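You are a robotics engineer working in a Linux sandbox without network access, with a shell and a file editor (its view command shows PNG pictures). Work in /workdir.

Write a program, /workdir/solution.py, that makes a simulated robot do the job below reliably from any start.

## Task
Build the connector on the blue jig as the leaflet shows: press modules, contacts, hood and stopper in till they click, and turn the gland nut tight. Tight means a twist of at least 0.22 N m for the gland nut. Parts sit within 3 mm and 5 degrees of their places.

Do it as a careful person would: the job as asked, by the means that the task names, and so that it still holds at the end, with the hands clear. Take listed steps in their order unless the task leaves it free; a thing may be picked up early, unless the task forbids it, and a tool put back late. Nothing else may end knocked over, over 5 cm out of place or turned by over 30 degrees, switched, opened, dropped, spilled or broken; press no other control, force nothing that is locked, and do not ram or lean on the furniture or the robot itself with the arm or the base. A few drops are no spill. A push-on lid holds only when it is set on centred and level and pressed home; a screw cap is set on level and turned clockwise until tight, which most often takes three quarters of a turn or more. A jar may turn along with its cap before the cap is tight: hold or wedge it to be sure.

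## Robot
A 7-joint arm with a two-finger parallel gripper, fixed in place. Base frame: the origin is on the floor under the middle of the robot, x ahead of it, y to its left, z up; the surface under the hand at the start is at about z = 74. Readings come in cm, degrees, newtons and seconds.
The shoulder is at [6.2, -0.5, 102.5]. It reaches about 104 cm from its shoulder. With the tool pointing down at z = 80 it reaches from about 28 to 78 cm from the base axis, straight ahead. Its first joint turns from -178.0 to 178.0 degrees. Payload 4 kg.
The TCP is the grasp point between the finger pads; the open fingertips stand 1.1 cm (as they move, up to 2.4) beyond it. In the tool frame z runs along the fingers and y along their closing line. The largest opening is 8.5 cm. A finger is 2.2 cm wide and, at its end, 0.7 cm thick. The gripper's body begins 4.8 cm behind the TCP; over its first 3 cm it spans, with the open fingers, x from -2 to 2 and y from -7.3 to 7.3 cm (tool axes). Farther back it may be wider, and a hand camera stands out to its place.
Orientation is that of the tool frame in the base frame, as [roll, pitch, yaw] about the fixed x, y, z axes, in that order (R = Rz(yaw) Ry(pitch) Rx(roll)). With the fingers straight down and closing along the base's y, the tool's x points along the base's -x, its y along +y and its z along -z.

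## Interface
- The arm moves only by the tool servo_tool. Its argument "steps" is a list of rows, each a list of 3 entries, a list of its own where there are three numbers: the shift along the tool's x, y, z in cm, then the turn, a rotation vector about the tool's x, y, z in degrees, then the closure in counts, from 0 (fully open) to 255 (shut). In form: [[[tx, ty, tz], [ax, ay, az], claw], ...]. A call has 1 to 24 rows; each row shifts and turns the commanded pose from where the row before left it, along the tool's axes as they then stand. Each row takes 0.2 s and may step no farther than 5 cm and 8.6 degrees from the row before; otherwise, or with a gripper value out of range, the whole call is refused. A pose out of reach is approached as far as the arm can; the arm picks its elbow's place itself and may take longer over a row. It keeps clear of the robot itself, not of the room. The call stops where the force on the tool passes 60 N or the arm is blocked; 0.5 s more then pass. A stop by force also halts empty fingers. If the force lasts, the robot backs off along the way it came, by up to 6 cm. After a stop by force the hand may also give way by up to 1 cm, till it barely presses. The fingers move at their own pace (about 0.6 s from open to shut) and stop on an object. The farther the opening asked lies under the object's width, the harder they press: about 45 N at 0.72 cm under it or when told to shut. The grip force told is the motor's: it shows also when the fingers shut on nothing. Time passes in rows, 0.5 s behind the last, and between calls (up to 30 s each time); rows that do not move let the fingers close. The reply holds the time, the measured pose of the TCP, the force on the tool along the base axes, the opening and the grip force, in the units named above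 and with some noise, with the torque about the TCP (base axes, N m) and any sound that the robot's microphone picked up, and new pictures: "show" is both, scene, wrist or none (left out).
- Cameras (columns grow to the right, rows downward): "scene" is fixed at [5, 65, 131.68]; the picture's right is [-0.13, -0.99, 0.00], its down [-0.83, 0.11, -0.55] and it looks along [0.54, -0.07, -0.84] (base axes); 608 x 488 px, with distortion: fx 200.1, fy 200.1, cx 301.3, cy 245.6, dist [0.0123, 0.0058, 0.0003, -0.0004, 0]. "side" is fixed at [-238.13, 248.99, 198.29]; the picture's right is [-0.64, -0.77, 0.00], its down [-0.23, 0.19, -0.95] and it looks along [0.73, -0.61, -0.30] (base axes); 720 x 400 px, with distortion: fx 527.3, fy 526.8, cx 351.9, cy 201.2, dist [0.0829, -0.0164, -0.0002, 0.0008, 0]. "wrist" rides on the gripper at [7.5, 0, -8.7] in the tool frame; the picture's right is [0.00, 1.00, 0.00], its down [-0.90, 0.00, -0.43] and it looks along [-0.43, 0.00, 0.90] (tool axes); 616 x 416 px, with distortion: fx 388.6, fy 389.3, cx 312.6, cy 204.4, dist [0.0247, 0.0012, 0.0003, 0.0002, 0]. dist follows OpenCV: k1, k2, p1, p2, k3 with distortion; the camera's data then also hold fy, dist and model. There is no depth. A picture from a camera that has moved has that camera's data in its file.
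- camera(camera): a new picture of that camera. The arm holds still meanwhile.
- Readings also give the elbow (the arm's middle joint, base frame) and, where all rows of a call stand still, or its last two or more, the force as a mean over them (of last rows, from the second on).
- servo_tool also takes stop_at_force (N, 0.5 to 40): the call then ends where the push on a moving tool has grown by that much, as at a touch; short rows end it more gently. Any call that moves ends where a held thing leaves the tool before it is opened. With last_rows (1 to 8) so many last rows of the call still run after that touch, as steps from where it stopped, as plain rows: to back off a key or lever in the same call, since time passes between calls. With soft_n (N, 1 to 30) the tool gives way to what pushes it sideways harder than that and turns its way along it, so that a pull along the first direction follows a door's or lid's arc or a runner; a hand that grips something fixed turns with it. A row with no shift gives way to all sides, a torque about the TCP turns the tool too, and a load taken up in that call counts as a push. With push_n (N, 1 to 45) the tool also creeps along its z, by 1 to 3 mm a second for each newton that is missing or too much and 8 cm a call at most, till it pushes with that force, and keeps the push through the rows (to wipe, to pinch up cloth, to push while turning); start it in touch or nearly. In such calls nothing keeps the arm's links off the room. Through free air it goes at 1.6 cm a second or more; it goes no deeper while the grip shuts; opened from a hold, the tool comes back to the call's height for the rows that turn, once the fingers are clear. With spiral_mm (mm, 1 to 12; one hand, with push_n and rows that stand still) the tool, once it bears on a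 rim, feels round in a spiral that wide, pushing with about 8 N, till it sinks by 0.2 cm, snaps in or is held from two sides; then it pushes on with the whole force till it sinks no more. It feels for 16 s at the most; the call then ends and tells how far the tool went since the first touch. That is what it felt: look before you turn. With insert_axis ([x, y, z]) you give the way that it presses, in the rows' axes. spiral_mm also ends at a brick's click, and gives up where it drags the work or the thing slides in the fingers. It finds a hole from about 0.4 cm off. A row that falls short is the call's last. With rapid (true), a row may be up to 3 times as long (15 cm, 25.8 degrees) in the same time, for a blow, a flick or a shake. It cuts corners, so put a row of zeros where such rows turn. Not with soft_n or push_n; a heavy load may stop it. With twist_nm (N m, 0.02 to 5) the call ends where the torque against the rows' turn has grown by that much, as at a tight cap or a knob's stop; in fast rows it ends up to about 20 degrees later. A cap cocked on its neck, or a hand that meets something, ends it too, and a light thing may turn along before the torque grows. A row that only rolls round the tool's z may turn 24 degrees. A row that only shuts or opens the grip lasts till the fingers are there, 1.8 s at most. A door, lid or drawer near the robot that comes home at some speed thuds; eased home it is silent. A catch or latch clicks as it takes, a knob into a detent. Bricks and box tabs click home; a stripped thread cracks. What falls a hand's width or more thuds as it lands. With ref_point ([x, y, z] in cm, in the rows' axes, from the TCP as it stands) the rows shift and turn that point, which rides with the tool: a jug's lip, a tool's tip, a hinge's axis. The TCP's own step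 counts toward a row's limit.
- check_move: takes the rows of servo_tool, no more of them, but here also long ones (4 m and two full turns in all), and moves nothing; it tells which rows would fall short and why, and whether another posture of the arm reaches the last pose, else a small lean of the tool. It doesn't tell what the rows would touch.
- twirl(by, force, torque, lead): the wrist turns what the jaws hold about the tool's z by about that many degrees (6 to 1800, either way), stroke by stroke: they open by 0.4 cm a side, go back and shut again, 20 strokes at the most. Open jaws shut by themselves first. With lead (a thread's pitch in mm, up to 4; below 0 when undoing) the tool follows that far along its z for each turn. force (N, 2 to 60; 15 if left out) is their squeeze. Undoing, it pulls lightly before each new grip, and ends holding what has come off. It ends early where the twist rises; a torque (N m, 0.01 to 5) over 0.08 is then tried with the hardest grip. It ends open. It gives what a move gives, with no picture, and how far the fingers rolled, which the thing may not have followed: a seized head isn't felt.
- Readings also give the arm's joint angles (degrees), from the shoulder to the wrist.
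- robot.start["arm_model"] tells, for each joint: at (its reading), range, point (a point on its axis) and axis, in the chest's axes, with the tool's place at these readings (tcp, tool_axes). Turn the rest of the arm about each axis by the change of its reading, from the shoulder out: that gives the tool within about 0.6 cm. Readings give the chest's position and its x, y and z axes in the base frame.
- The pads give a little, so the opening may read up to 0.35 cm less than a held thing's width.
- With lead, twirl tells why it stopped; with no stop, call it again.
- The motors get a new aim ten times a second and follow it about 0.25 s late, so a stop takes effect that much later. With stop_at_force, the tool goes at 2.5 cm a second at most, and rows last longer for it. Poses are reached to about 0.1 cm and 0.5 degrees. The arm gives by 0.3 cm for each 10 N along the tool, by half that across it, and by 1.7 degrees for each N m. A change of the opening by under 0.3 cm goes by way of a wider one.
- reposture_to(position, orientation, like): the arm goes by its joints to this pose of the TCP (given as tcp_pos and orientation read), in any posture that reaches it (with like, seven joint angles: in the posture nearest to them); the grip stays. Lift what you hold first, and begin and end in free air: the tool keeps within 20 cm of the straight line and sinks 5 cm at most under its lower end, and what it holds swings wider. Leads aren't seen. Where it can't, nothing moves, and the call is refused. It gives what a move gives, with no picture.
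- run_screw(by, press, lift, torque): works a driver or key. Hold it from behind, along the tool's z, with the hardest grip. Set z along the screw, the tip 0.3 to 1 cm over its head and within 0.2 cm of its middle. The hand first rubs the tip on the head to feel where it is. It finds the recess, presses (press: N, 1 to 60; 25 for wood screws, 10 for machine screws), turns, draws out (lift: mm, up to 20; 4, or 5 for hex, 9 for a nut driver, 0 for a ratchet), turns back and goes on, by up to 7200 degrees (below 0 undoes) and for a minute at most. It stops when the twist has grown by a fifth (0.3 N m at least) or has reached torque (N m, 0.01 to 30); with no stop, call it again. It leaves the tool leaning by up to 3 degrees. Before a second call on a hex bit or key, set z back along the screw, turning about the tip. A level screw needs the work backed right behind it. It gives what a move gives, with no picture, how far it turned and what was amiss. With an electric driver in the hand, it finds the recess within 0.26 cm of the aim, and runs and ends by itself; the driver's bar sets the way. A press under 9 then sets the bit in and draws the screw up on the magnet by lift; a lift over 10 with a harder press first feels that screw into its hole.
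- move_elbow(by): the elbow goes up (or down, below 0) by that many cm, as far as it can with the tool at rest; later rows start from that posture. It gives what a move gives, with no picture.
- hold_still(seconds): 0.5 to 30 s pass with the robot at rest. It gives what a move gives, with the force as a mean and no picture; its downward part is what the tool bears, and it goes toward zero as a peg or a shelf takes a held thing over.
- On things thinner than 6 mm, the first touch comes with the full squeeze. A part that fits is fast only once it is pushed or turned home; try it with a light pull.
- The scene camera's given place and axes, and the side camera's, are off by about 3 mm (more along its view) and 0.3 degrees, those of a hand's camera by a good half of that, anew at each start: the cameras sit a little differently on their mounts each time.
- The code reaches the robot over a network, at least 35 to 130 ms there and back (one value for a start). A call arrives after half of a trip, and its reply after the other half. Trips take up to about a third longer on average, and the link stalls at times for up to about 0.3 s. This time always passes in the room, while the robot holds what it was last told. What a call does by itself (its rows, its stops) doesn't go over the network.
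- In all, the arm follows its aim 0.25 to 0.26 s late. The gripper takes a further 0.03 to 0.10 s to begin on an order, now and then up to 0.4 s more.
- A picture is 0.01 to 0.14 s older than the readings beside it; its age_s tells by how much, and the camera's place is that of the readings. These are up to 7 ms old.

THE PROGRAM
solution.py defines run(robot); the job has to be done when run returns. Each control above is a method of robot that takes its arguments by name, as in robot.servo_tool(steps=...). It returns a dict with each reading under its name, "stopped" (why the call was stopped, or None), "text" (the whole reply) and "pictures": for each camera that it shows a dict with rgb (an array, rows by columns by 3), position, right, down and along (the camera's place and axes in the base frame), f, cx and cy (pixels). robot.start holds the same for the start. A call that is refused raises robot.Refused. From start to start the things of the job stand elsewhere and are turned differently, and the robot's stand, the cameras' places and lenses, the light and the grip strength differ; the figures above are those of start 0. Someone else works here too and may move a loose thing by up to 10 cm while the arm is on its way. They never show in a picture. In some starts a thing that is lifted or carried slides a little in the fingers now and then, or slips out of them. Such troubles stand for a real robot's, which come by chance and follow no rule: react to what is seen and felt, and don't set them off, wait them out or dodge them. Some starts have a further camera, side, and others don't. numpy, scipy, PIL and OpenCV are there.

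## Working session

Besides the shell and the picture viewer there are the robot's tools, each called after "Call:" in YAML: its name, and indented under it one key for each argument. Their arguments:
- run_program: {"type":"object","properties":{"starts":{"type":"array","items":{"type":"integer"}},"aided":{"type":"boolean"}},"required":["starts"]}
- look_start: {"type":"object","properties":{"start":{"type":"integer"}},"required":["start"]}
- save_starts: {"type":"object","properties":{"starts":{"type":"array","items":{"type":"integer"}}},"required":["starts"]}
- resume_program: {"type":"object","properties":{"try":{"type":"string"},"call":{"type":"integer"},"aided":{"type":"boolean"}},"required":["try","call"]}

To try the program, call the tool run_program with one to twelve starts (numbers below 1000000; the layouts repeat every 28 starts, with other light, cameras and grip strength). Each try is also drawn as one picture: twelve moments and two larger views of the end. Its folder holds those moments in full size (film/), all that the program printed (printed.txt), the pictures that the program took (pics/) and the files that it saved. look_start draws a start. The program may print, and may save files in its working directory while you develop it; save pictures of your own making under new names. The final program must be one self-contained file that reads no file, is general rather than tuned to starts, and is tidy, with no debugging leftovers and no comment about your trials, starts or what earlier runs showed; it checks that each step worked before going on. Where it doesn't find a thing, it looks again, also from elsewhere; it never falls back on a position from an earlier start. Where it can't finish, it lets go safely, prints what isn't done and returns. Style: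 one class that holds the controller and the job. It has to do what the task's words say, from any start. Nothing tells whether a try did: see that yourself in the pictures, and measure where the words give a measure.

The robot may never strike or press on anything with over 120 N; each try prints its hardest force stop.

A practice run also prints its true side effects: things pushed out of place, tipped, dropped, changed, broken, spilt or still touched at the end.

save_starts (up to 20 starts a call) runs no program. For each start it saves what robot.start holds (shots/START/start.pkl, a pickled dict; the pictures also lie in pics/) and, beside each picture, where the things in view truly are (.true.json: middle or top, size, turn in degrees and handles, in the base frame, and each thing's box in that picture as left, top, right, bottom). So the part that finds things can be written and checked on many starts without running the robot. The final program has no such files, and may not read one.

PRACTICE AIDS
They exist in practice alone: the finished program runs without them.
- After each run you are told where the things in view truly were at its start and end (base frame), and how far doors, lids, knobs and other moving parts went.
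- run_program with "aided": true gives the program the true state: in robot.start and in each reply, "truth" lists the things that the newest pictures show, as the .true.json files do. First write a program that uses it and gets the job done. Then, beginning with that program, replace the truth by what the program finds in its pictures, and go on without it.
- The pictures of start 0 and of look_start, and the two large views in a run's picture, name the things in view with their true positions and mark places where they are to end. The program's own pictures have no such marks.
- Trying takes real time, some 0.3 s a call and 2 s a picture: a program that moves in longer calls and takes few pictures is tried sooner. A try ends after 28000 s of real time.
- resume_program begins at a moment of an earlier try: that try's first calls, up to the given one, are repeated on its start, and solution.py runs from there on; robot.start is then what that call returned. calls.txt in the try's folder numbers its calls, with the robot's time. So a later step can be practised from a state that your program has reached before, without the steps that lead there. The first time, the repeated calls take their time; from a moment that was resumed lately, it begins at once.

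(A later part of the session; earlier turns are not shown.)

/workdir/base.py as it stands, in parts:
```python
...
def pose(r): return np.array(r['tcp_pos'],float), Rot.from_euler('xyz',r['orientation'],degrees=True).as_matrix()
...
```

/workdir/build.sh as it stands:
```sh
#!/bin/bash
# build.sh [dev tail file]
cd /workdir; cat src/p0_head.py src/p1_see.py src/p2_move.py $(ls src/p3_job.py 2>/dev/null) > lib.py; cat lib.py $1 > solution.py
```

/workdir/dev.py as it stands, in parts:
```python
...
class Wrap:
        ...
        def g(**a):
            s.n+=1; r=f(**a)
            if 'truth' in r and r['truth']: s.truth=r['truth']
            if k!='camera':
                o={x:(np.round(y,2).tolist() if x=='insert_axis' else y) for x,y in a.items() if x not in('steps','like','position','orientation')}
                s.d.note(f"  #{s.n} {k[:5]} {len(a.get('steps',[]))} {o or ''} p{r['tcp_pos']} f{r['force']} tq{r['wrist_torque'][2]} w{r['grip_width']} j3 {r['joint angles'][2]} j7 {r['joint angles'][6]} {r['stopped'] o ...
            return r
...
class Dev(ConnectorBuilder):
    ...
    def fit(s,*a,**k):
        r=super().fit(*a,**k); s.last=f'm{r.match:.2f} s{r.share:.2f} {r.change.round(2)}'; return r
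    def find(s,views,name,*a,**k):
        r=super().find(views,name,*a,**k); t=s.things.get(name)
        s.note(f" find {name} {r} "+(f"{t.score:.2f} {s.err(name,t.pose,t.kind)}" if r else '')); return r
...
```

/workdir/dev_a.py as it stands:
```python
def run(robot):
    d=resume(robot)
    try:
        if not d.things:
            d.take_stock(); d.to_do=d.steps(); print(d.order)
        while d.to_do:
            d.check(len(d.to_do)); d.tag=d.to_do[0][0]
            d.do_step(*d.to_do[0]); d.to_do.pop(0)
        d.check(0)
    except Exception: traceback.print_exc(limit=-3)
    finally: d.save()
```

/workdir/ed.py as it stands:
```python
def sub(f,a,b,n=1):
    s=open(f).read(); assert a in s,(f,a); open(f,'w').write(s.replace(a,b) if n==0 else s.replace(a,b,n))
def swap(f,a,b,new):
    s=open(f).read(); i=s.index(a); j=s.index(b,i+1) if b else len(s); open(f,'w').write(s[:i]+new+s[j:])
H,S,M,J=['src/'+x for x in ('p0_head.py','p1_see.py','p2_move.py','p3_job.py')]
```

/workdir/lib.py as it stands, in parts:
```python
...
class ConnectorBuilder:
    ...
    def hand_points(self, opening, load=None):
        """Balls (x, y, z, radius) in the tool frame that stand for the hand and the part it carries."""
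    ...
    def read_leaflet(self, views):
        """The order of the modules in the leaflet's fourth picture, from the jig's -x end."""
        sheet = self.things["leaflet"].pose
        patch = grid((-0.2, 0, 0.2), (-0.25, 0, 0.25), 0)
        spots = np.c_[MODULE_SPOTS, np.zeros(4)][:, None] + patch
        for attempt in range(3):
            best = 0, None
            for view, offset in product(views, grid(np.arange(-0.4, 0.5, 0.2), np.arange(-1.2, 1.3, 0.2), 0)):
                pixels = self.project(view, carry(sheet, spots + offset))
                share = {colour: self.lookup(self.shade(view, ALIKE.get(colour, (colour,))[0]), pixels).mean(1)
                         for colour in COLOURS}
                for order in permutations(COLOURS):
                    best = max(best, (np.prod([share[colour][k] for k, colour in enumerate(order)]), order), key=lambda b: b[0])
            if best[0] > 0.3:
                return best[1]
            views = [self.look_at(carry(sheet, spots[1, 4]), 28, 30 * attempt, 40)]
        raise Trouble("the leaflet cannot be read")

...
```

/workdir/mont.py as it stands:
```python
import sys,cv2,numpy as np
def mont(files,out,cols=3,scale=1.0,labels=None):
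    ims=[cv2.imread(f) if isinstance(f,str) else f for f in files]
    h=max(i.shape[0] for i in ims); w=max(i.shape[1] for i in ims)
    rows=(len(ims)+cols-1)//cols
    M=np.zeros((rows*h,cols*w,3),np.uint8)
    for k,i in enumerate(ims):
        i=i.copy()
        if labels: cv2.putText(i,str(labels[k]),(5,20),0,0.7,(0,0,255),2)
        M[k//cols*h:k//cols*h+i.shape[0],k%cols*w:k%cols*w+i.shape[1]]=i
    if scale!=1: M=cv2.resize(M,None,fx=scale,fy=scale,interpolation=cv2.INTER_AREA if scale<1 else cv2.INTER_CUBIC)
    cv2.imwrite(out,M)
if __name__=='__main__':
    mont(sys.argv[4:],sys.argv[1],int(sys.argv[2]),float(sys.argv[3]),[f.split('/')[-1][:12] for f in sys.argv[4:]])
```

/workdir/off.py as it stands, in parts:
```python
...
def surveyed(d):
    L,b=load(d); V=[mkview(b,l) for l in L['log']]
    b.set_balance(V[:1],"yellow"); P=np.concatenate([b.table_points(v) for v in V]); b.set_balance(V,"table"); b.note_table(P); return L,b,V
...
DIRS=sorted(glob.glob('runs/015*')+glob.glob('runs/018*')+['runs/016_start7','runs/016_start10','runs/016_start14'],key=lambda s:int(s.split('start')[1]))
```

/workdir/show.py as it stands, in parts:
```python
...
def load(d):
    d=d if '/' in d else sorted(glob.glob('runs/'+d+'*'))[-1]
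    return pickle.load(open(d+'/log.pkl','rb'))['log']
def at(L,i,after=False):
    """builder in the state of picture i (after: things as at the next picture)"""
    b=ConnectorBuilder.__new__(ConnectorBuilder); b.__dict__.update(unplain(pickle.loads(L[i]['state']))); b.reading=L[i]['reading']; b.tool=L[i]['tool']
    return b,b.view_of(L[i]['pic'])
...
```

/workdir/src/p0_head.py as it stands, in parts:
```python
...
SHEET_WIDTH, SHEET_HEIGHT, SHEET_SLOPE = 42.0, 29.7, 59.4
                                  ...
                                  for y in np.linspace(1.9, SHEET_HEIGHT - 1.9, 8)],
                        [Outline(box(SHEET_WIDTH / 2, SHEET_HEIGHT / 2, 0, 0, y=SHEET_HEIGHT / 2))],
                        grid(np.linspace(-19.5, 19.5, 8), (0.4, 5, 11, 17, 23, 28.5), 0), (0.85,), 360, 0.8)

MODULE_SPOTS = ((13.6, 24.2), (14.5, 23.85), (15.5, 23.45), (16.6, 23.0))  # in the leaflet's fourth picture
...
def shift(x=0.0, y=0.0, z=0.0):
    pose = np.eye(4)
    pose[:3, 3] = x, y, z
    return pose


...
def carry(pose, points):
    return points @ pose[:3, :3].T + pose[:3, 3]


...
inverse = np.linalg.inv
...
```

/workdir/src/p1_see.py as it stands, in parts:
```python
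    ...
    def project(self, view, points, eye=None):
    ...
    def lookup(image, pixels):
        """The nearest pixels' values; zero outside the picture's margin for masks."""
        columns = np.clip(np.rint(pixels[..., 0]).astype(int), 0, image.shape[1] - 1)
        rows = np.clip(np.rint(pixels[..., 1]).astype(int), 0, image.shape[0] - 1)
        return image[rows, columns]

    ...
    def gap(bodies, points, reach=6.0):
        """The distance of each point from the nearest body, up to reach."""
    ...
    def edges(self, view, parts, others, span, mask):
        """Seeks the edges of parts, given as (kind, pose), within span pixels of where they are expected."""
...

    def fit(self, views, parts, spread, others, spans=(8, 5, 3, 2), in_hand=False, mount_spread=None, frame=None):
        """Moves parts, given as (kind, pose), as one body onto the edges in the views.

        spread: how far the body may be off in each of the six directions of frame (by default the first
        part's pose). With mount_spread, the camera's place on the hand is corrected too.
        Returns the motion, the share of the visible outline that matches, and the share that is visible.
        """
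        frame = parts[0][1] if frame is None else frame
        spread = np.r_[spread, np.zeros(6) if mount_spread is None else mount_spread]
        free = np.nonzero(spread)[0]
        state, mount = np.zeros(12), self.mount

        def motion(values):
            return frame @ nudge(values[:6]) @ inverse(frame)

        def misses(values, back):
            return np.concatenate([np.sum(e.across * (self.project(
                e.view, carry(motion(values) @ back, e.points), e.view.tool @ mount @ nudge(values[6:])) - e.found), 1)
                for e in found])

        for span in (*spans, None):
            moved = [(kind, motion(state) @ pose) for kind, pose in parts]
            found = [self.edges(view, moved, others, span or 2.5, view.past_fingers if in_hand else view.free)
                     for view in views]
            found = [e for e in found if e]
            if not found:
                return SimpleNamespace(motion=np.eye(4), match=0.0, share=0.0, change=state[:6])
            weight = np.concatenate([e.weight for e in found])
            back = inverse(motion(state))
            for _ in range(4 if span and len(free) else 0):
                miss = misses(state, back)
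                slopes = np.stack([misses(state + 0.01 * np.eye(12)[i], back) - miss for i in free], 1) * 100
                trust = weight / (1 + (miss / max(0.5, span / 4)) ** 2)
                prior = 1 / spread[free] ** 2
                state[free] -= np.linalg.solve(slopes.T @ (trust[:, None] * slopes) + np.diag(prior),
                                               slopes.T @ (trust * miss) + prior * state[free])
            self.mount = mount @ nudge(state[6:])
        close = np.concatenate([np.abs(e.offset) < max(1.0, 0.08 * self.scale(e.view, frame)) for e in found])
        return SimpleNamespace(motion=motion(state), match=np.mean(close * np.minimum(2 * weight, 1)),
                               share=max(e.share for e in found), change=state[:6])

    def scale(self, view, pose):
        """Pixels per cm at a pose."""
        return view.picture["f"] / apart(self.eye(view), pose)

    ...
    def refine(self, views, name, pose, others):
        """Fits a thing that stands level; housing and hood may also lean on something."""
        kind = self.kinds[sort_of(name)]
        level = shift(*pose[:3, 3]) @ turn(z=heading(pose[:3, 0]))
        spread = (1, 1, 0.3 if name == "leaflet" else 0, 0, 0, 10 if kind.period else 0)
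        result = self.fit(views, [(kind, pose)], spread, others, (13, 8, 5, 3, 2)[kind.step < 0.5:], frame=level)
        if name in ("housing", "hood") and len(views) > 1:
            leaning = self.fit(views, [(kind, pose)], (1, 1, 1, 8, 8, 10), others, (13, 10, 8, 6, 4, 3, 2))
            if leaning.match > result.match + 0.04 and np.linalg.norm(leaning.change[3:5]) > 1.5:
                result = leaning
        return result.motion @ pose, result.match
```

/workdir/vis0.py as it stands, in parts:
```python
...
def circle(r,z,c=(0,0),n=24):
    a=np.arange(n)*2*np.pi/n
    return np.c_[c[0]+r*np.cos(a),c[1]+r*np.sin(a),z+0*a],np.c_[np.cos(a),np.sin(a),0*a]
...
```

View /workdir/tmp/a.png

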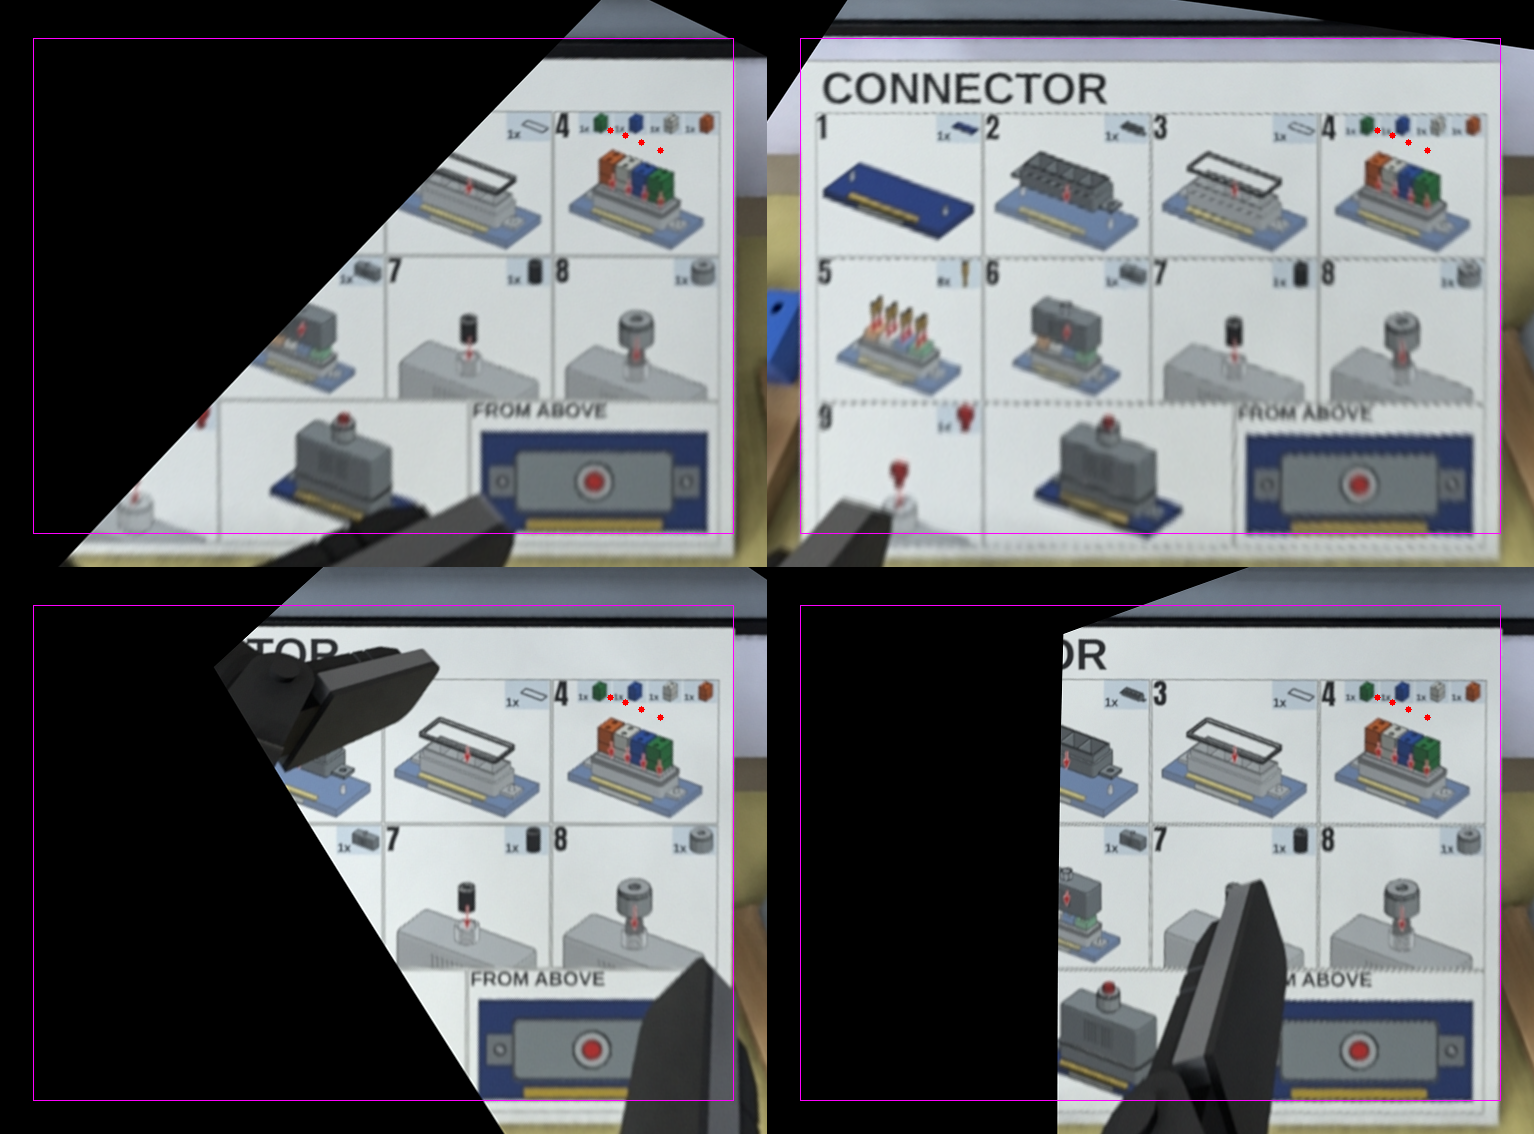

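```bash
cd /workdir && python - <<'E'
exec(open('ed.py').read())
sub(H,'(0.85,), 360','(1.0,), 360')
sub(H,'0, 0, y=SHEET_HEIGHT / 2))]','0, 0, y=SHEET_HEIGHT / 2), dark=-1)]')
sub(S,'''(1, 1, 0.3 if name == "leaflet" else 0, 0, 0, 10''','(1, 1, 0, 0, 0, 10')
E
./build.sh "dev.py dev_a.py"; cat > t11.py <<'E'
from off import *
ims=[]
for d in DIRS:
    L,b,V=surveyed(d); b.find(V,'leaflet'); t=b.things['leaflet']
    print(d[5:],round(t.score,2),end=' | ')
    spot=carry(t.pose,np.array([[15,23,0.]]))
    v=min([v for v in V if b.lookup(v.free,b.project(v,spot)).all()],key=lambda v:np.linalg.norm(b.project(v,spot)-(308,200)))
    xs,ys=np.meshgrid(np.arange(9,22,.05),np.arange(31,18,-.05)); P=b.project(v,carry(t.pose,np.stack([xs,ys,0*xs],-1))).astype(np.float32)
    im=cv2.remap(v.picture['rgb'][...,::-1].copy(),P,None,cv2.INTER_CUBIC)
    f=lambda x,y:(int((x-9)/.05),int((31-y)/.05))
    cv2.rectangle(im,f(-21,29.7),f(21,0),(255,0,255),1)
    for s in MODULE_SPOTS: cv2.circle(im,f(*s),2,(0,0,255),-1)
    ims.append(im)
mont(ims,'tmp/a.png',6,.8)
E
sed -i 's/^MODULE_SPOTS = .*  #/MODULE_SPOTS = ((13.6, 23.4), (14.6, 23.0), (15.6, 22.6), (16.6, 22.2))  #/' src/p0_head.py; ./build.sh "dev.py dev_a.py"; python t11.py
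```

```text
015_start0 0.52 | 018_start1 0.61 | Traceback (most recent call last):
  File "/workdir/t11.py", line 4, in <module>
    L,b,V=surveyed(d); b.find(V,'leaflet'); t=b.things['leaflet']
                                              ~~~~~~~~^^^^^^^^^^^
KeyError: 'leaflet'
```

View /workdir/tmp/a.png

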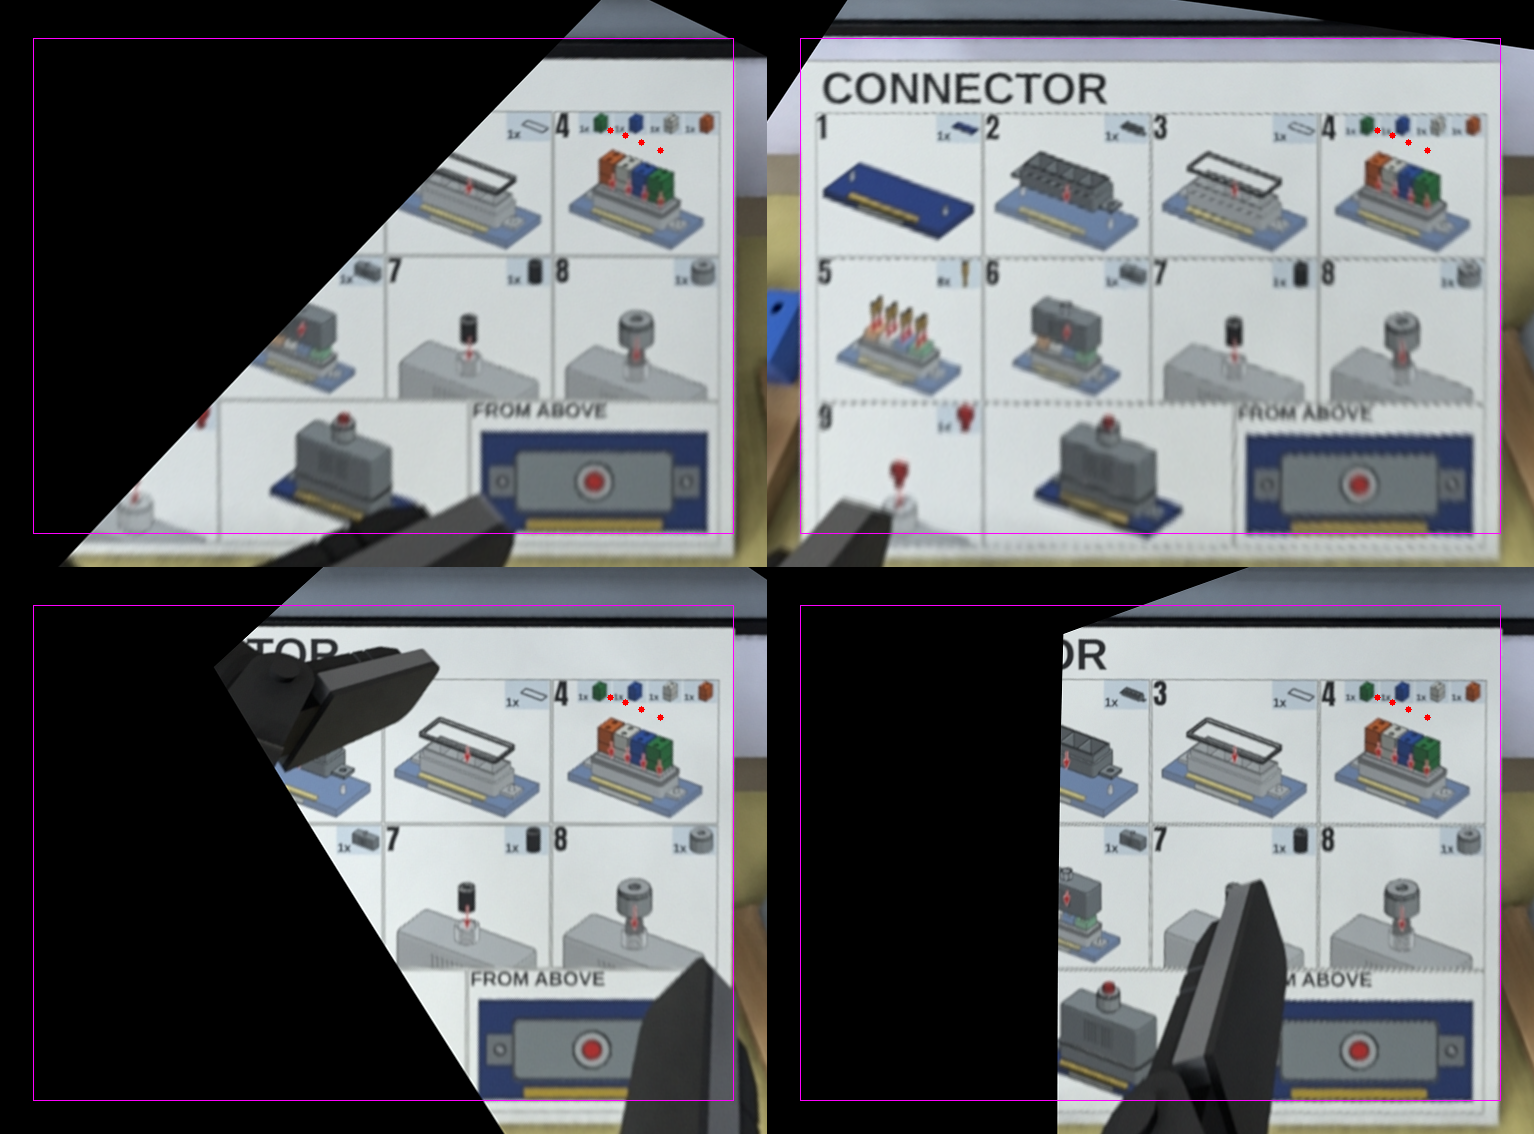

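```bash
cd /workdir && python - <<'E'
exec(open('ed.py').read())
sub(S,'''        state, mount = np.zeros(12), self.mount
''','''        state, mount = np.zeros(12), self.mount
        slack = {id(view): max(1.0, tolerance * self.scale(view, frame)) for view in views}
''')
sub(S,'in_hand=False, mount_spread=None, frame=None):','tolerance=0.08, in_hand=False, mount_spread=None,\n            frame=None):')
sub(S,'''self.edges(view, moved, others, span or 2.5, view.past_fingers if in_hand else view.free)
                     for view in views]''','''self.edges(view, moved, others, span or round(slack[id(view)]) + 1.5,
                                view.past_fingers if in_hand else view.free) for view in views]''')
sub(S,'max(1.0, 0.08 * self.scale(e.view, frame))','slack[id(e.view)]')
sub(S,'''        result = self.fit(views, [(kind, pose)], spread, others, (13, 8, 5, 3, 2)[kind.step < 0.5:], frame=level)''','''        spans, tolerance = ((8, 5, 3, 2), 0.1) if kind.step < 0.5 else ((13, 8, 5, 4), 0.5 * kind.step)
        result = self.fit(views, [(kind, pose)], spread, others, spans, tolerance, frame=level)''')
sub(S,'(13, 10, 8, 6, 4, 3, 2))','(13, 10, 8, 6, 4, 3, 2), tolerance)')
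E
./build.sh "dev.py dev_a.py"; python t11.py
```

```text
015_start0 0.83 | 018_start1 0.86 | 018_start2 0.76 | 015_start3 0.78 | 018_start5 0.86 | 015_start6 0.8 | 016_start7 0.89 | 018_start8 0.84 | 015_start9 0.86 | 016_start10 0.88 | 016_start14 0.87 | 018_start16 0.91 | 018_start22 0.85 | 018_start23 0.88 | 018_start24 0.87 | 018_start27 0.88 | 
```

View /workdir/tmp/a.png

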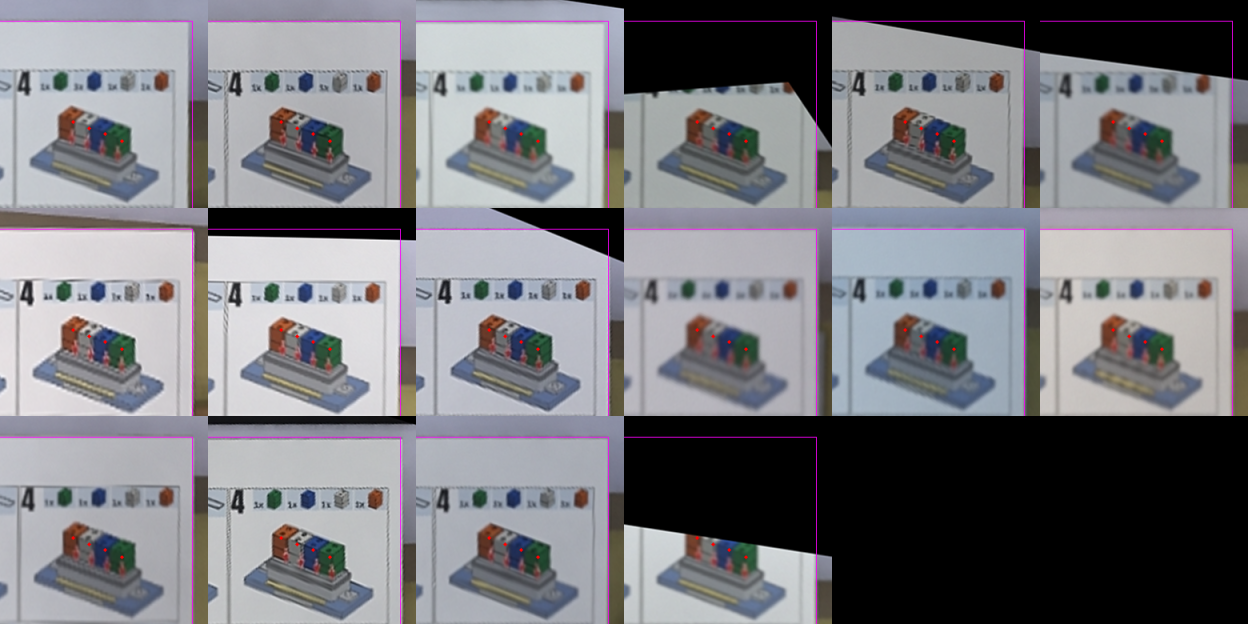

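```bash
cd /workdir && sed -i 's/^MODULE_SPOTS = .*  #/MODULE_SPOTS = ((13.5, 23.7), (14.5, 23.3), (15.5, 22.9), (16.5, 22.5))  #/' src/p0_head.py; cat >> t11.py <<'E'
E
python - <<'E'
exec(open('/workdir/ed.py').read())
sub('/workdir/'+J,'np.arange(-1.2, 1.3, 0.2)','np.arange(-0.8, 0.9, 0.2)')
E
./build.sh "dev.py dev_a.py"; cat > t13.py <<'E'
from off import *
for d in DIRS:
    L,b,V=surveyed(d); b.find(V,'leaflet')
    try: print(d[9:],''.join(c[0] for c in b.read_leaflet(V)),end=' | ')
    except Exception as e: print(d[9:],'FAIL',end=' | ')
E
python t13.py
```

```text
start0 owbg | start1 owbg | start2 owbg | start3 owbg | start5 owbg | start6 owbg | start7 owbg | start8 owbg | start9 owbg | start10 owbg | start14 owbg | start16 owbg | start22 owbg | start23 owbg | start24 owbg | start27 owbg | 
```

Call:
run_program:
  starts: [2]
  aided: true

```text
start 2: the program ran to its end; ended at 340 s after 151 calls; force stops 0; side effects: none; picture: runs/021_start2/film.png
truly, at the start (base frame, cm): connector jig middle [30.6, 32.9, 75.4], turned 18.0 degrees; connector housing middle [72.2, 8.5, 78.1], turned -36.0 degrees; housing gasket middle [67.2, 1.6, 76.5], turned -36.0 degrees; orange module middle [29.0, 65.6, 79.0], turned -89.0 degrees; white module middle [25.0, 69.8, 79.0], turned -49.0 degrees; blue module middle [35.3, 58.1, 79.0], turned -49.0 degrees; green module middle [28.4, 55.5, 79.0], turned -135.0 degrees; connector hood middle [77.3, 15.5, 80.2], turned -36.0 degrees; gland nut middle [26.2, 60.5, 78.0], turned -49.0 degrees; connector shell rest middle [72.2, 8.5, 75.1], turned -36.0 degrees; connector leaflet middle [54.4, 40.2, 87.3], turned -45.0 degrees
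truly, at the end (base frame, cm): connector jig middle [30.4, 33.0, 75.4], turned 17.0 degrees; connector housing middle [30.5, 33.0, 77.3], turned 17.0 degrees; white module middle [29.0, 32.5, 78.3], turned -163.0 degrees; blue module middle [35.3, 58.1, 79.0], turned -49.0 degrees; power contact middle [24.0, 55.1, 76.7], turned -49.0 degrees; green module middle [28.4, 55.5, 79.0], turned -135.0 degrees; power contact middle [27.5, 51.2, 76.7], turned -49.0 degrees; connector hood middle [77.3, 15.5, 80.2], turned -36.0 degrees; gland nut middle [26.2, 60.5, 78.0], turned -49.0 degrees; connector parts block middle [24.3, 58.8, 75.6], turned -49.0 degrees; connector leaflet middle [54.7, 40.7, 87.3], turned -47.0 degrees
('orange', 'white', 'blue', 'green')
Traceback (most recent call last):
  File "solution.py", line 1147, in do_step
    self.fit_part(name, seat)
    ~~~~~~~~~~~~~^^^^^^^^^^^^
  File "solution.py", line 1129, in fit_part
    self.pick(name, seat)
    ~~~~~~~~~^^^^^^^^^^^^
  File "solution.py", line 1015, in pick
    raise Trouble(f"the fingers touched something beside the {name}")
<run_path>.Trouble: the fingers touched something beside the blue
```

```bash
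cd /workdir && sed -n '/== CK 16/,$p' runs/021_start2/trace.txt | cut -c1-230 | sed 's/servo //; s/the push on the tool.*grown/GROWN/' 
```

```text
== CK 16 call 26 t=83.0 cpu=50
  #27 21  p[64.75, 10.9, 94.42] f[1.1, 0.2, 0.6] tq0.02 w8.5 j3 65.8 j7 -45.6   
  #28 move_ 0 {'by': 6.934288409994508} p[64.69, 10.9, 94.35] f[0.1, -0.2, 0.1] tq0.02 w8.5 j3 16.7 j7 -100.1   
 pic 11 housing look_at<looks
  #30 20  p[71.91, 6.5, 96.25] f[0.1, -0.1, 0.6] tq-0.03 w8.5 j3 -29.4 j7 26.2   
 pic 12 housing look_at<looks
 find housing True 0.89 [72.18  8.51 78.08] err [-0.02  0.01 -0.02] yaw 0.1 tilt 0.0/0
 plan housing Hold(width=4.36, low=2.6, yaws=(0, 180)) yaw 180 lean 0 cost 2.39
  #32 12  p[72.22, 8.5, 86.56] f[0.5, 0.3, -0.2] tq-0.03 w5.71 j3 -9.7 j7 -46.7   
 pic 13 housing pick<fit_part
 track housing True m0.84 s0.64 [-0.06 -0.03  0.    0.    0.    0.11] [72.25  8.5  78.08] err [ 0.05 -0.   -0.02] yaw 0.2 tilt 0.0/0
  #34 4  p[72.31, 8.57, 83.37] f[0.4, -0.1, -0.3] tq-0.01 w5.71 j3 -9.4 j7 -46.9   
  #35 1  p[72.29, 8.5, 82.55] f[-0.5, 0.0, -0.4] tq0.01 w5.71 j3 -9.3 j7 -46.8   
  #36 5 {'stop_at_force': 6} p[72.22, 8.46, 80.85] f[0.0, 0.3, 0.2] tq0.0 w5.71 j3 -9.1 j7 -46.8   
  #37 1  p[72.28, 8.52, 81.05] f[-0.4, -0.2, 0.1] tq0.03 w5.71 j3 -9.2 j7 -47.0   
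  #38 1  p[72.26, 8.53, 81.01] f[0.8, 0.6, -0.4] tq0.0 w4.44 j3 -9.1 j7 -47.0   
  #39 3  p[72.24, 8.59, 84.15] f[0.5, 0.4, -3.8] tq-0.01 w4.44 j3 -9.1 j7 -46.8   
  #40 24  p[28.82, 30.64, 86.05] f[0.0, -0.1, -4.1] tq0.01 w4.44 j3 -27.3 j7 -53.0   
  #41 2  p[30.37, 32.74, 83.52] f[-0.3, -0.5, -3.5] tq0.0 w4.44 j3 -25.1 j7 -54.4   
 pic 14 housing check_hold<check_hold
 hold (0.9788887377866765, 0, array([-0.04, -0.01,  0.3 ])) [30.33 32.71 80.35] err [0.03 0.01 0.15] yaw 0.2 tilt 0.1/0
  #43 6  p[27.27, 43.43, 89.35] f[-0.3, 0.8, -3.0] tq-0.04 w4.44 j3 -27.4 j7 -61.4   
 pic 15 housing measure_assembly<bring
 track jig True m0.74 s0.63 [-0.05 -0.06  0.    0.    0.    0.06] [30.51 32.88 75.38] err [-0.09 -0.02 -0.02] yaw 0.2 tilt 0.0/0
  #45 6  p[30.46, 32.74, 83.48] f[0.9, 0.8, -3.3] tq0.0 w4.44 j3 -25.3 j7 -54.7   
 pic 16 housing check_hold<check_hold
 hold (0.9793204445199868, 0, array([-0.04, -0.  ,  0.31])) [30.43 32.73 80.29] err [ 0.03 -0.07  0.09] yaw 0.1 tilt 0.3/0
  #47 1  p[30.52, 32.97, 82.7] f[-0.2, 0.0, -3.4] tq-0.02 w4.44 j3 -24.8 j7 -55.0   
  #48 1  p[30.6, 33.05, 82.33] f[0.2, 0.4, -4.4] tq0.0 w4.44 j3 -24.3 j7 -55.4   
  #49 1  p[30.55, 32.95, 82.34] f[-0.6, 0.2, -4.4] tq0.02 w4.44 j3 -24.4 j7 -55.4   
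  #50 1  p[30.67, 32.89, 82.36] f[-0.1, 0.5, -3.1] tq0.02 w4.44 j3 -24.4 j7 -55.3   
  #51 1  p[30.51, 32.88, 82.46] f[-0.4, -0.5, -3.6] tq0.05 w4.44 j3 -24.4 j7 -55.4   
  #52 14 {'stop_at_force': 8} p[30.54, 32.95, 80.62] f[0.6, -0.4, -2.6] tq-0.01 w4.44 j3 -22.8 j7 -56.4 stopped in row 13: the force on the tool changed by as much as was asked; the commanded pose now lies on the row's line,
  #53 1  p[30.55, 32.95, 80.62] f[0.7, 0.8, -0.3] tq0.02 w5.0 j3 -22.8 j7 -56.4   
  #54 2  p[30.46, 32.99, 82.88] f[0.4, 0.2, 0.5] tq-0.02 w5.0 j3 -24.4 j7 -55.0   
 inserted left 0.15 clicked False
== CK 15 call 54 t=156.8 cpu=56
  #55 19  p[60.15, 4.83, 90.85] f[-0.3, 0.2, 0.0] tq-0.01 w5.0 j3 22.0 j7 -112.6   
 pic 17 gasket look_at<looks
  #57 24  p[66.99, -2.51, 91.3] f[0.3, -0.7, -0.1] tq0.0 w5.0 j3 -33.8 j7 39.5   
  #58 3  p[68.21, -2.0, 92.71] f[0.2, -0.8, -0.4] tq0.02 w5.0 j3 -39.8 j7 56.6   
 pic 18 gasket look_at<looks
 find gasket True 0.69 [67.26  1.63 76.53] err [0.06 0.03 0.03] yaw 0.4 tilt 0.0/0
 plan gasket Hold(width=5.62, low=-0.7, yaws=(0, 180)) yaw 180 lean 0 cost 0.66
  #60 16  p[67.22, 1.72, 83.39] f[-0.5, 0.3, -0.2] tq0.02 w6.99 j3 -9.1 j7 -42.3   
 pic 19 gasket pick<fit_part
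 track gasket True m0.79 s1.00 [ 0.06  0.12  0.    0.    0.   -0.56] [67.14  1.57 76.53] err [-0.06 -0.03  0.03] yaw -0.1 tilt 0.0/0
  #62 4  p[67.15, 1.6, 79.99] f[0.0, -0.5, -0.4] tq0.03 w6.99 j3 -10.6 j7 -44.0   
  #63 1  p[67.15, 1.49, 79.17] f[-0.3, 0.0, -0.3] tq0.0 w6.99 j3 -10.9 j7 -43.4   
  #64 1  p[67.16, 1.53, 79.21] f[0.0, 0.0, -0.3] tq-0.01 w6.99 j3 -10.9 j7 -43.4   
  #65 6 {'stop_at_force': 6} p[67.15, 1.48, 77.27] f[0.6, -0.6, 0.2] tq-0.03 w6.99 j3 -10.6 j7 -43.4   
  #66 1  p[67.21, 1.6, 77.55] f[-0.1, -0.1, 0.4] tq0.01 w6.99 j3 -10.1 j7 -44.0   
  #67 1  p[67.11, 1.66, 77.51] f[0.2, -1.0, 0.0] tq0.02 w6.99 j3 -10.1 j7 -44.1   
  #68 1  p[67.04, 1.58, 77.55] f[-0.5, -0.4, 0.0] tq-0.03 w6.99 j3 -10.1 j7 -44.1   
  #69 1  p[67.14, 1.52, 77.56] f[-0.6, -0.9, 0.1] tq-0.01 w6.99 j3 -10.1 j7 -44.0   
  #70 1  p[67.15, 1.56, 77.57] f[-0.6, 0.8, -0.5] tq-0.02 w5.59 j3 -10.1 j7 -44.0   
  #71 3  p[67.14, 1.49, 80.82] f[-0.2, -0.2, -0.1] tq-0.01 w5.59 j3 -10.3 j7 -43.5   
  #72 24  p[30.58, 33.01, 82.18] f[-0.1, -1.2, 0.6] tq0.0 w5.59 j3 -23.4 j7 -55.5   
 pic 20 gasket check_hold<check_hold
 hold (0.8863380415456749, 0, array([-0.01,  0.  , -0.11])) [30.58 33.01 81.39] err [-0.02  0.01  0.19] yaw -0.0 tilt 0.7/0
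  #74 6  p[32.74, 26.31, 94.44] f[-0.2, -0.7, -0.3] tq0.02 w5.59 j3 -29.9 j7 -37.1   
 pic 21 gasket measure_assembly<bring
 track jig True m0.92 s0.53 [ 0.1   0.09  0.    0.    0.   -0.02] [30.58 33.   75.38] err [-0.02  0.1  -0.02] yaw 0.2 tilt 0.0/0
  #76 6  p[30.52, 32.91, 82.25] f[0.3, 0.9, 0.5] tq-0.01 w5.59 j3 -22.9 j7 -54.1   
 pic 22 gasket check_hold<check_hold
 hold (0.891566265060241, 0, array([ 0.01,  0.  , -0.12])) [30.53 32.92 81.47] err [0.03 0.02 0.27] yaw 0.1 tilt 0.5/0
  #78 1  p[30.6, 32.98, 81.32] f[-0.1, 0.0, 0.2] tq0.01 w5.59 j3 -21.6 j7 -55.4   
  #79 1  p[30.58, 33.0, 80.77] f[-0.2, -0.7, -0.5] tq0.02 w5.59 j3 -21.8 j7 -54.7   
  #80 13 {'stop_at_force': 8} p[30.59, 33.0, 79.19] f[-0.1, -0.5, 0.2] tq-0.05 w5.59 j3 -21.3 j7 -56.8 stopped in row 11: the force on the tool changed by as much as was asked; the commanded pose now lies on the row's line, 
  #81 1  p[30.6, 33.01, 79.19] f[-1.1, -0.2, 0.1] tq0.0 w6.37 j3 -21.3 j7 -56.9   
  #82 3  p[30.64, 33.03, 81.6] f[-0.1, 0.2, -0.7] tq0.01 w6.37 j3 -23.0 j7 -55.2   
 inserted left 0.28 clicked False
== CK 14 call 82 t=202.3 cpu=59
  #83 14  p[27.64, 61.72, 92.02] f[-0.2, -0.1, 0.0] tq0.0 w6.37 j3 -35.2 j7 -23.2   
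 pic 23 orange look_at<looks
 find orange True 1.00 [28.92 65.58 78.98] err [-0.08 -0.02 -0.02] yaw -0.5 tilt 0.0/0
 plan orange Hold(width=3.64, low=2.2, yaws=(0, 180)) yaw 0 lean 0 cost 1.19
  #85 6  p[28.96, 65.54, 86.1] f[0.2, 0.0, 0.1] tq0.01 w4.94 j3 -36.5 j7 10.5   
 pic 24 orange pick<fit_part
 track orange True m0.94 s1.00 [-0.04 -0.04  0.    0.    0.   -0.74] [28.96 65.54 78.98] err [-0.04 -0.06 -0.02] yaw -1.2 tilt 0.0/0
  #87 2  p[29.01, 65.66, 84.78] f[1.0, 0.0, 0.6] tq0.0 w4.94 j3 -36.1 j7 9.3   
  #88 1  p[28.88, 65.65, 83.95] f[-0.1, 1.0, -0.2] tq0.02 w4.94 j3 -36.0 j7 8.9   
  #89 1  p[28.94, 65.51, 83.9] f[0.0, -0.6, 0.0] tq0.05 w4.94 j3 -36.0 j7 8.7   
  #90 8 {'stop_at_force': 6} p[28.79, 65.54, 81.1] f[0.8, 0.2, 0.1] tq-0.02 w4.94 j3 -35.4 j7 8.0   
  #91 1  p[28.89, 65.52, 81.1] f[-1.0, -0.6, 0.6] tq0.0 w4.94 j3 -35.2 j7 8.0   
  #92 1  p[28.98, 65.55, 81.29] f[-0.1, -1.0, 0.5] tq0.04 w4.94 j3 -35.2 j7 8.0   
  #93 1  p[28.97, 65.55, 81.3] f[0.4, -0.9, -0.1] tq-0.01 w3.7 j3 -35.2 j7 8.0   
  #94 3  p[29.08, 65.63, 84.37] f[-0.2, -0.6, -1.0] tq-0.02 w3.7 j3 -35.2 j7 9.3   
  #95 20  p[26.19, 31.39, 85.81] f[0.7, -0.7, 0.6] tq0.02 w3.7 j3 -27.4 j7 -56.8   
 pic 25 orange check_hold<check_hold
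 hold (0.98, 0, array([ 0.04, -0.01,  0.15])) [26.15 31.38 83.5 ] err [-0.05 -0.02  0.  ] yaw -0.8 tilt 0.7/0
 track jig True m0.68 s0.27 [-0.05 -0.04  0.    0.    0.   -0.01] [30.54 32.95 75.38] err [-0.06  0.05 -0.02] yaw 0.2 tilt 0.0/0
  #97 2  p[26.02, 31.59, 84.7] f[-0.7, -0.2, 0.8] tq0.0 w3.7 j3 -26.1 j7 -58.8   
  #98 1  p[26.11, 31.4, 84.11] f[0.1, 0.0, -0.3] tq0.01 w3.7 j3 -25.6 j7 -59.1   
  #99 1  p[26.22, 31.5, 84.09] f[0.3, -0.3, 0.0] tq0.01 w3.7 j3 -25.6 j7 -59.1   
  #100 1  p[26.21, 31.49, 84.09] f[0.0, -0.2, -1.1] tq-0.02 w3.7 j3 -25.6 j7 -59.1   
  #101 1  p[26.1, 31.57, 84.08] f[0.6, 0.2, -0.8] tq-0.06 w3.7 j3 -25.6 j7 -59.3   
  #102 14 {'stop_at_force': 16} p[26.0, 31.5, 81.73] f[-2.5, -2.7, 8.6] tq-0.04 w3.66 j3 -23.4 j7 -61.0   
  #103 8 {'push_n': 16, 'insert_axis': [-0.01, -0.0, 1.0], 'spiral_mm': 4} p[25.96, 31.55, 81.49] f[-8.8, -5.1, 7.2] tq0.0 w3.66 j3 -22.1 j7 -61.2   [-0.05, 0.07, -0.24]
  #104 1  p[25.96, 31.55, 81.5] f[0.6, 1.1, -0.3] tq0.02 w4.31 j3 -22.1 j7 -61.1   
  #105 3  p[26.46, 31.78, 84.65] f[-0.1, -0.1, 0.3] tq-0.04 w4.31 j3 -23.9 j7 -58.9   
 inserted left 0.90 clicked False
  #106 1  p[26.4, 31.79, 85.37] f[0.6, 0.1, 0.3] tq-0.01 w0.0 j3 -24.4 j7 -58.4   
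  #107 1  p[26.1, 31.5, 85.23] f[0.0, 0.1, -1.0] tq-0.01 w0.0 j3 -24.7 j7 -58.0   
  #108 1  p[26.23, 31.47, 84.54] f[-0.5, 0.6, 0.0] tq-0.02 w0.0 j3 -24.3 j7 -58.1   
  #109 1  p[26.23, 31.46, 84.57] f[-0.3, -0.6, -0.6] tq-0.02 w0.0 j3 -24.3 j7 -58.1   
  #110 1  p[26.13, 31.53, 84.6] f[-0.6, -0.1, 0.1] tq0.0 w0.0 j3 -24.3 j7 -58.2   
  #111 17 {'stop_at_force': 22} p[26.15, 31.46, 82.96] f[0.2, -0.2, 1.4] tq-0.02 w0.0 j3 -22.9 j7 -59.2 stopped in row 17: the force on the tool changed by as much as was asked; the commanded pose now lies on the row's line,
  #112 3  p[26.18, 31.5, 85.53] f[0.3, -0.5, -0.4] tq-0.01 w0.0 j3 -24.6 j7 -57.3   
 pressed left 0.02 clicked True
== CK 13 call 112 t=263.1 cpu=61
  #113 14  p[23.94, 66.19, 91.75] f[-0.5, 0.6, -0.6] tq0.01 w0.0 j3 -34.7 j7 -20.8   
 pic 26 white look_at<looks
 find white True 1.00 [24.92 69.78 78.98] err [-0.08 -0.02 -0.02] yaw 0.2 tilt 0.0/0
 plan white Hold(width=3.64, low=2.2, yaws=(0, 180)) yaw 0 lean 8 cost 2.65
  #115 11  p[25.08, 69.45, 86.21] f[-0.4, 0.1, -0.2] tq-0.02 w4.96 j3 -45.1 j7 49.1   
 pic 27 white pick<fit_part
 track white True m1.00 s1.00 [-0.03 -0.06  0.    0.    0.   -0.27] [24.99 69.79 78.98] err [-0.01 -0.01 -0.02] yaw -0.1 tilt 0.0/0
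  #117 2  p[25.21, 69.56, 84.97] f[-0.2, -0.4, 0.5] tq0.02 w4.96 j3 -44.7 j7 48.3   
  #118 1  p[25.18, 69.57, 84.09] f[-0.4, -0.7, 0.2] tq0.02 w4.96 j3 -44.4 j7 48.7   
  #119 9 {'stop_at_force': 6} p[25.17, 69.67, 81.29] f[-0.7, -0.3, 0.2] tq0.02 w4.96 j3 -43.8 j7 48.2   
  #120 1  p[25.13, 69.5, 81.23] f[0.0, -0.4, -0.8] tq0.01 w4.96 j3 -44.0 j7 47.7   
  #121 1  p[25.22, 69.47, 81.23] f[0.1, -0.5, -1.0] tq-0.02 w4.96 j3 -43.9 j7 47.1   
  #122 1  p[25.22, 69.47, 81.22] f[1.2, -0.8, -0.5] tq-0.02 w4.96 j3 -43.9 j7 47.1   
  #123 1  p[25.27, 69.57, 81.24] f[-0.5, 0.4, 0.1] tq0.01 w4.96 j3 -43.9 j7 47.3   
  #124 1  p[25.26, 69.56, 81.22] f[0.7, -0.2, -0.1] tq0.02 w3.66 j3 -43.9 j7 47.3   
  #125 3  p[25.15, 69.6, 84.48] f[0.7, 0.3, -1.3] tq0.0 w3.66 j3 -46.4 j7 47.5   
  #126 24  p[28.92, 32.28, 89.63] f[-0.4, -0.2, -1.3] tq0.0 w3.66 j3 -23.0 j7 -58.6   
  #127 2  p[28.92, 32.23, 86.81] f[-0.1, -0.2, 0.0] tq0.0 w3.66 j3 -22.7 j7 -62.7   
 pic 28 white check_hold<check_hold
 hold (0.9705560255050659, 0, array([ 0.03,  0.  , -0.01])) [29.21 32.32 84.53] err [-0.09 -0.08 -0.07] yaw 0.6 tilt 0.3/0
 track jig True m0.71 s0.27 [-0.04  0.02  0.    0.    0.   -1.08] [30.49 32.95 75.38] err [-0.01 -0.05 -0.02] yaw 0.1 tilt 0.0/0
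  #129 3  p[28.74, 32.42, 84.9] f[0.4, -0.3, -1.7] tq-0.02 w3.66 j3 -20.1 j7 -67.1   
  #130 1  p[28.67, 32.5, 84.08] f[-1.3, -0.4, -0.9] tq0.01 w3.66 j3 -19.9 j7 -67.0   
  #131 1  p[28.79, 32.45, 84.06] f[-0.5, 0.3, 0.3] tq0.0 w3.66 j3 -19.9 j7 -66.8   
  #132 1  p[28.71, 32.37, 84.07] f[-0.2, -0.4, 0.0] tq0.01 w3.66 j3 -19.8 j7 -66.9   
  #133 14 {'stop_at_force': 16} p[28.65, 32.36, 81.76] f[-0.8, -1.7, 5.8] tq0.0 w3.66 j3 -16.9 j7 -69.6   
  #134 8 {'push_n': 16, 'insert_axis': [-0.14, 0.01, 0.99], 'spiral_mm': 4} p[28.59, 32.42, 81.63] f[-2.3, 1.6, 5.8] tq0.15 w3.66 j3 -15.0 j7 -70.0   [-0.08, 0.03, -0.14]
  #135 1  p[28.59, 32.42, 81.62] f[-0.8, 0.0, -0.9] tq0.0 w4.3 j3 -15.1 j7 -70.0   
  #136 3  p[28.56, 32.16, 84.73] f[0.1, 0.3, 0.1] tq-0.02 w4.3 j3 -18.3 j7 -66.1   
 inserted left 1.07 clicked False
  #137 1  p[28.47, 32.17, 85.54] f[-0.2, -0.4, 0.4] tq-0.05 w0.0 j3 -18.8 j7 -65.8   
  #138 2  p[29.06, 32.45, 85.36] f[0.5, 0.8, 0.3] tq0.03 w0.0 j3 -24.3 j7 -54.3   
  #139 1  p[29.12, 32.48, 84.69] f[0.8, 0.2, -0.3] tq-0.02 w0.0 j3 -23.9 j7 -54.6   
  #140 1  p[29.03, 32.52, 84.69] f[0.1, -0.1, -1.3] tq-0.01 w0.0 j3 -23.8 j7 -54.8   
  #141 18 {'stop_at_force': 22} p[29.13, 32.56, 82.98] f[0.2, -0.2, 1.7] tq0.04 w0.0 j3 -22.5 j7 -55.6 stopped in row 18: the force on the tool changed by as much as was asked; the commanded pose now lies on the row's line, 
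  #142 3  p[29.05, 32.56, 85.5] f[0.2, 0.6, 0.2] tq0.02 w0.0 j3 -24.0 j7 -54.1   
 pressed left 0.04 clicked True
== CK 12 call 142 t=324.8 cpu=63
  #143 11  p[32.18, 55.95, 91.84] f[0.2, 0.1, 0.1] tq0.01 w0.0 j3 -19.9 j7 -59.5   
 pic 29 blue look_at<looks
 find blue True 1.00 [35.24 58.04 78.98] err [-0.06 -0.06 -0.02] yaw 0.2 tilt 0.0/0
 plan blue Hold(width=3.64, low=2.2, yaws=(0, 180)) yaw 0 lean 0 cost 1.48
  #145 24  p[35.22, 58.13, 86.27] f[0.8, 0.2, 0.1] tq0.01 w4.95 j3 -43.0 j7 50.8   
 pic 30 blue pick<fit_part
 track blue True m0.99 s1.00 [ 0.   -0.06  0.    0.    0.   -0.14] [35.28 58.09 78.98] err [-0.02 -0.01 -0.02] yaw 0.1 tilt 0.0/0
  #147 2  p[35.3, 58.08, 84.77] f[0.2, -0.1, 0.2] tq0.0 w4.95 j3 -42.3 j7 49.9   
  #148 1  p[35.18, 58.08, 83.96] f[0.8, -0.2, 0.5] tq0.01 w4.95 j3 -42.3 j7 49.8   
  #149 1  p[35.34, 58.12, 83.92] f[0.3, 0.4, -0.1] tq-0.02 w4.95 j3 -42.3 j7 50.1   
  #150 1  p[35.33, 58.11, 83.9] f[-0.1, -0.8, 0.6] tq-0.01 w4.95 j3 -42.3 j7 50.1   
  #151 8 {'stop_at_force': 6} p[35.27, 58.03, 81.71] f[-0.7, 0.6, 0.3] tq0.0 w4.95 j3 -41.6 j7 49.3 stopped in row 8: the force on the tool changed by as much as was asked; the commanded pose now lies on the row's line, as f
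```

```bash
cd /workdir && cat > t14.py <<'E'
import sys; sys.argv=['x']; exec(open('show.py').read().split("if __name__")[0])
L=load('021'); b,v=at(L,30); t=b.things['leaflet']
print(t.pose.round(2))
for dz in (0,-2.3,-4.5):
    p=shift(z=dz)@b.tool; balls=b.hand_points(5.0); P=carry(p,balls[:,:3]); g=b.gap([(t.pose,t.kind.solids)],P,10)-balls[:,3]; k=g.argmin(); print(g[k].round(2),balls[k],carry(inverse(t.pose),P[k]).round(1))
for i in range(5,len(L)):
    bb,v=at(L,i); r=bb.fit([v],[(t.kind,t.pose)],(1,1,0,0,0,3),[],(20,13,8,5),.3,frame=shift(*t.pose[:3,3]))
    if r.share>.1: print(i,round(r.share,2),round(r.match,2),r.change.round(1))
E
python t14.py; python show.py 021 29 30
```

```text
[[ 0.71  0.36 -0.61 47.57]
 [-0.71  0.36 -0.61 33.31]
 [ 0.    0.86  0.51 74.98]
 [ 0.    0.    0.    1.  ]]
1.97 [  0.    0.  -10.5   4.3] [-26.2  23.3   3.5]
1.41 [  0.    0.  -10.5   4.3] [-26.2  21.3   2.3]
1.06 [  0.    0.  -10.5   4.3] [-26.2  19.4   1.2]
5 0.15 1.0 [-0.  -0.4  0.   0.   0.  -0.2]
6 0.12 1.0 [-0.2 -0.2  0.   0.   0.  -0.4]
7 0.17 1.0 [-0.1 -0.5  0.   0.   0.  -0.4]
9 0.16 1.0 [-0.2 -0.4  0.   0.   0.  -0.3]
11 0.12 1.0 [-0.1 -0.2  0.   0.   0.   0.4]
12 0.2 1.0 [-0.  -0.   0.   0.   0.   0.3]
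13 0.1 1.0 [ 0.2 -0.2  0.   0.   0.   0.1]
29 0.28 1.0 [-0.1  0.   0.   0.   0.  -0.9]
```

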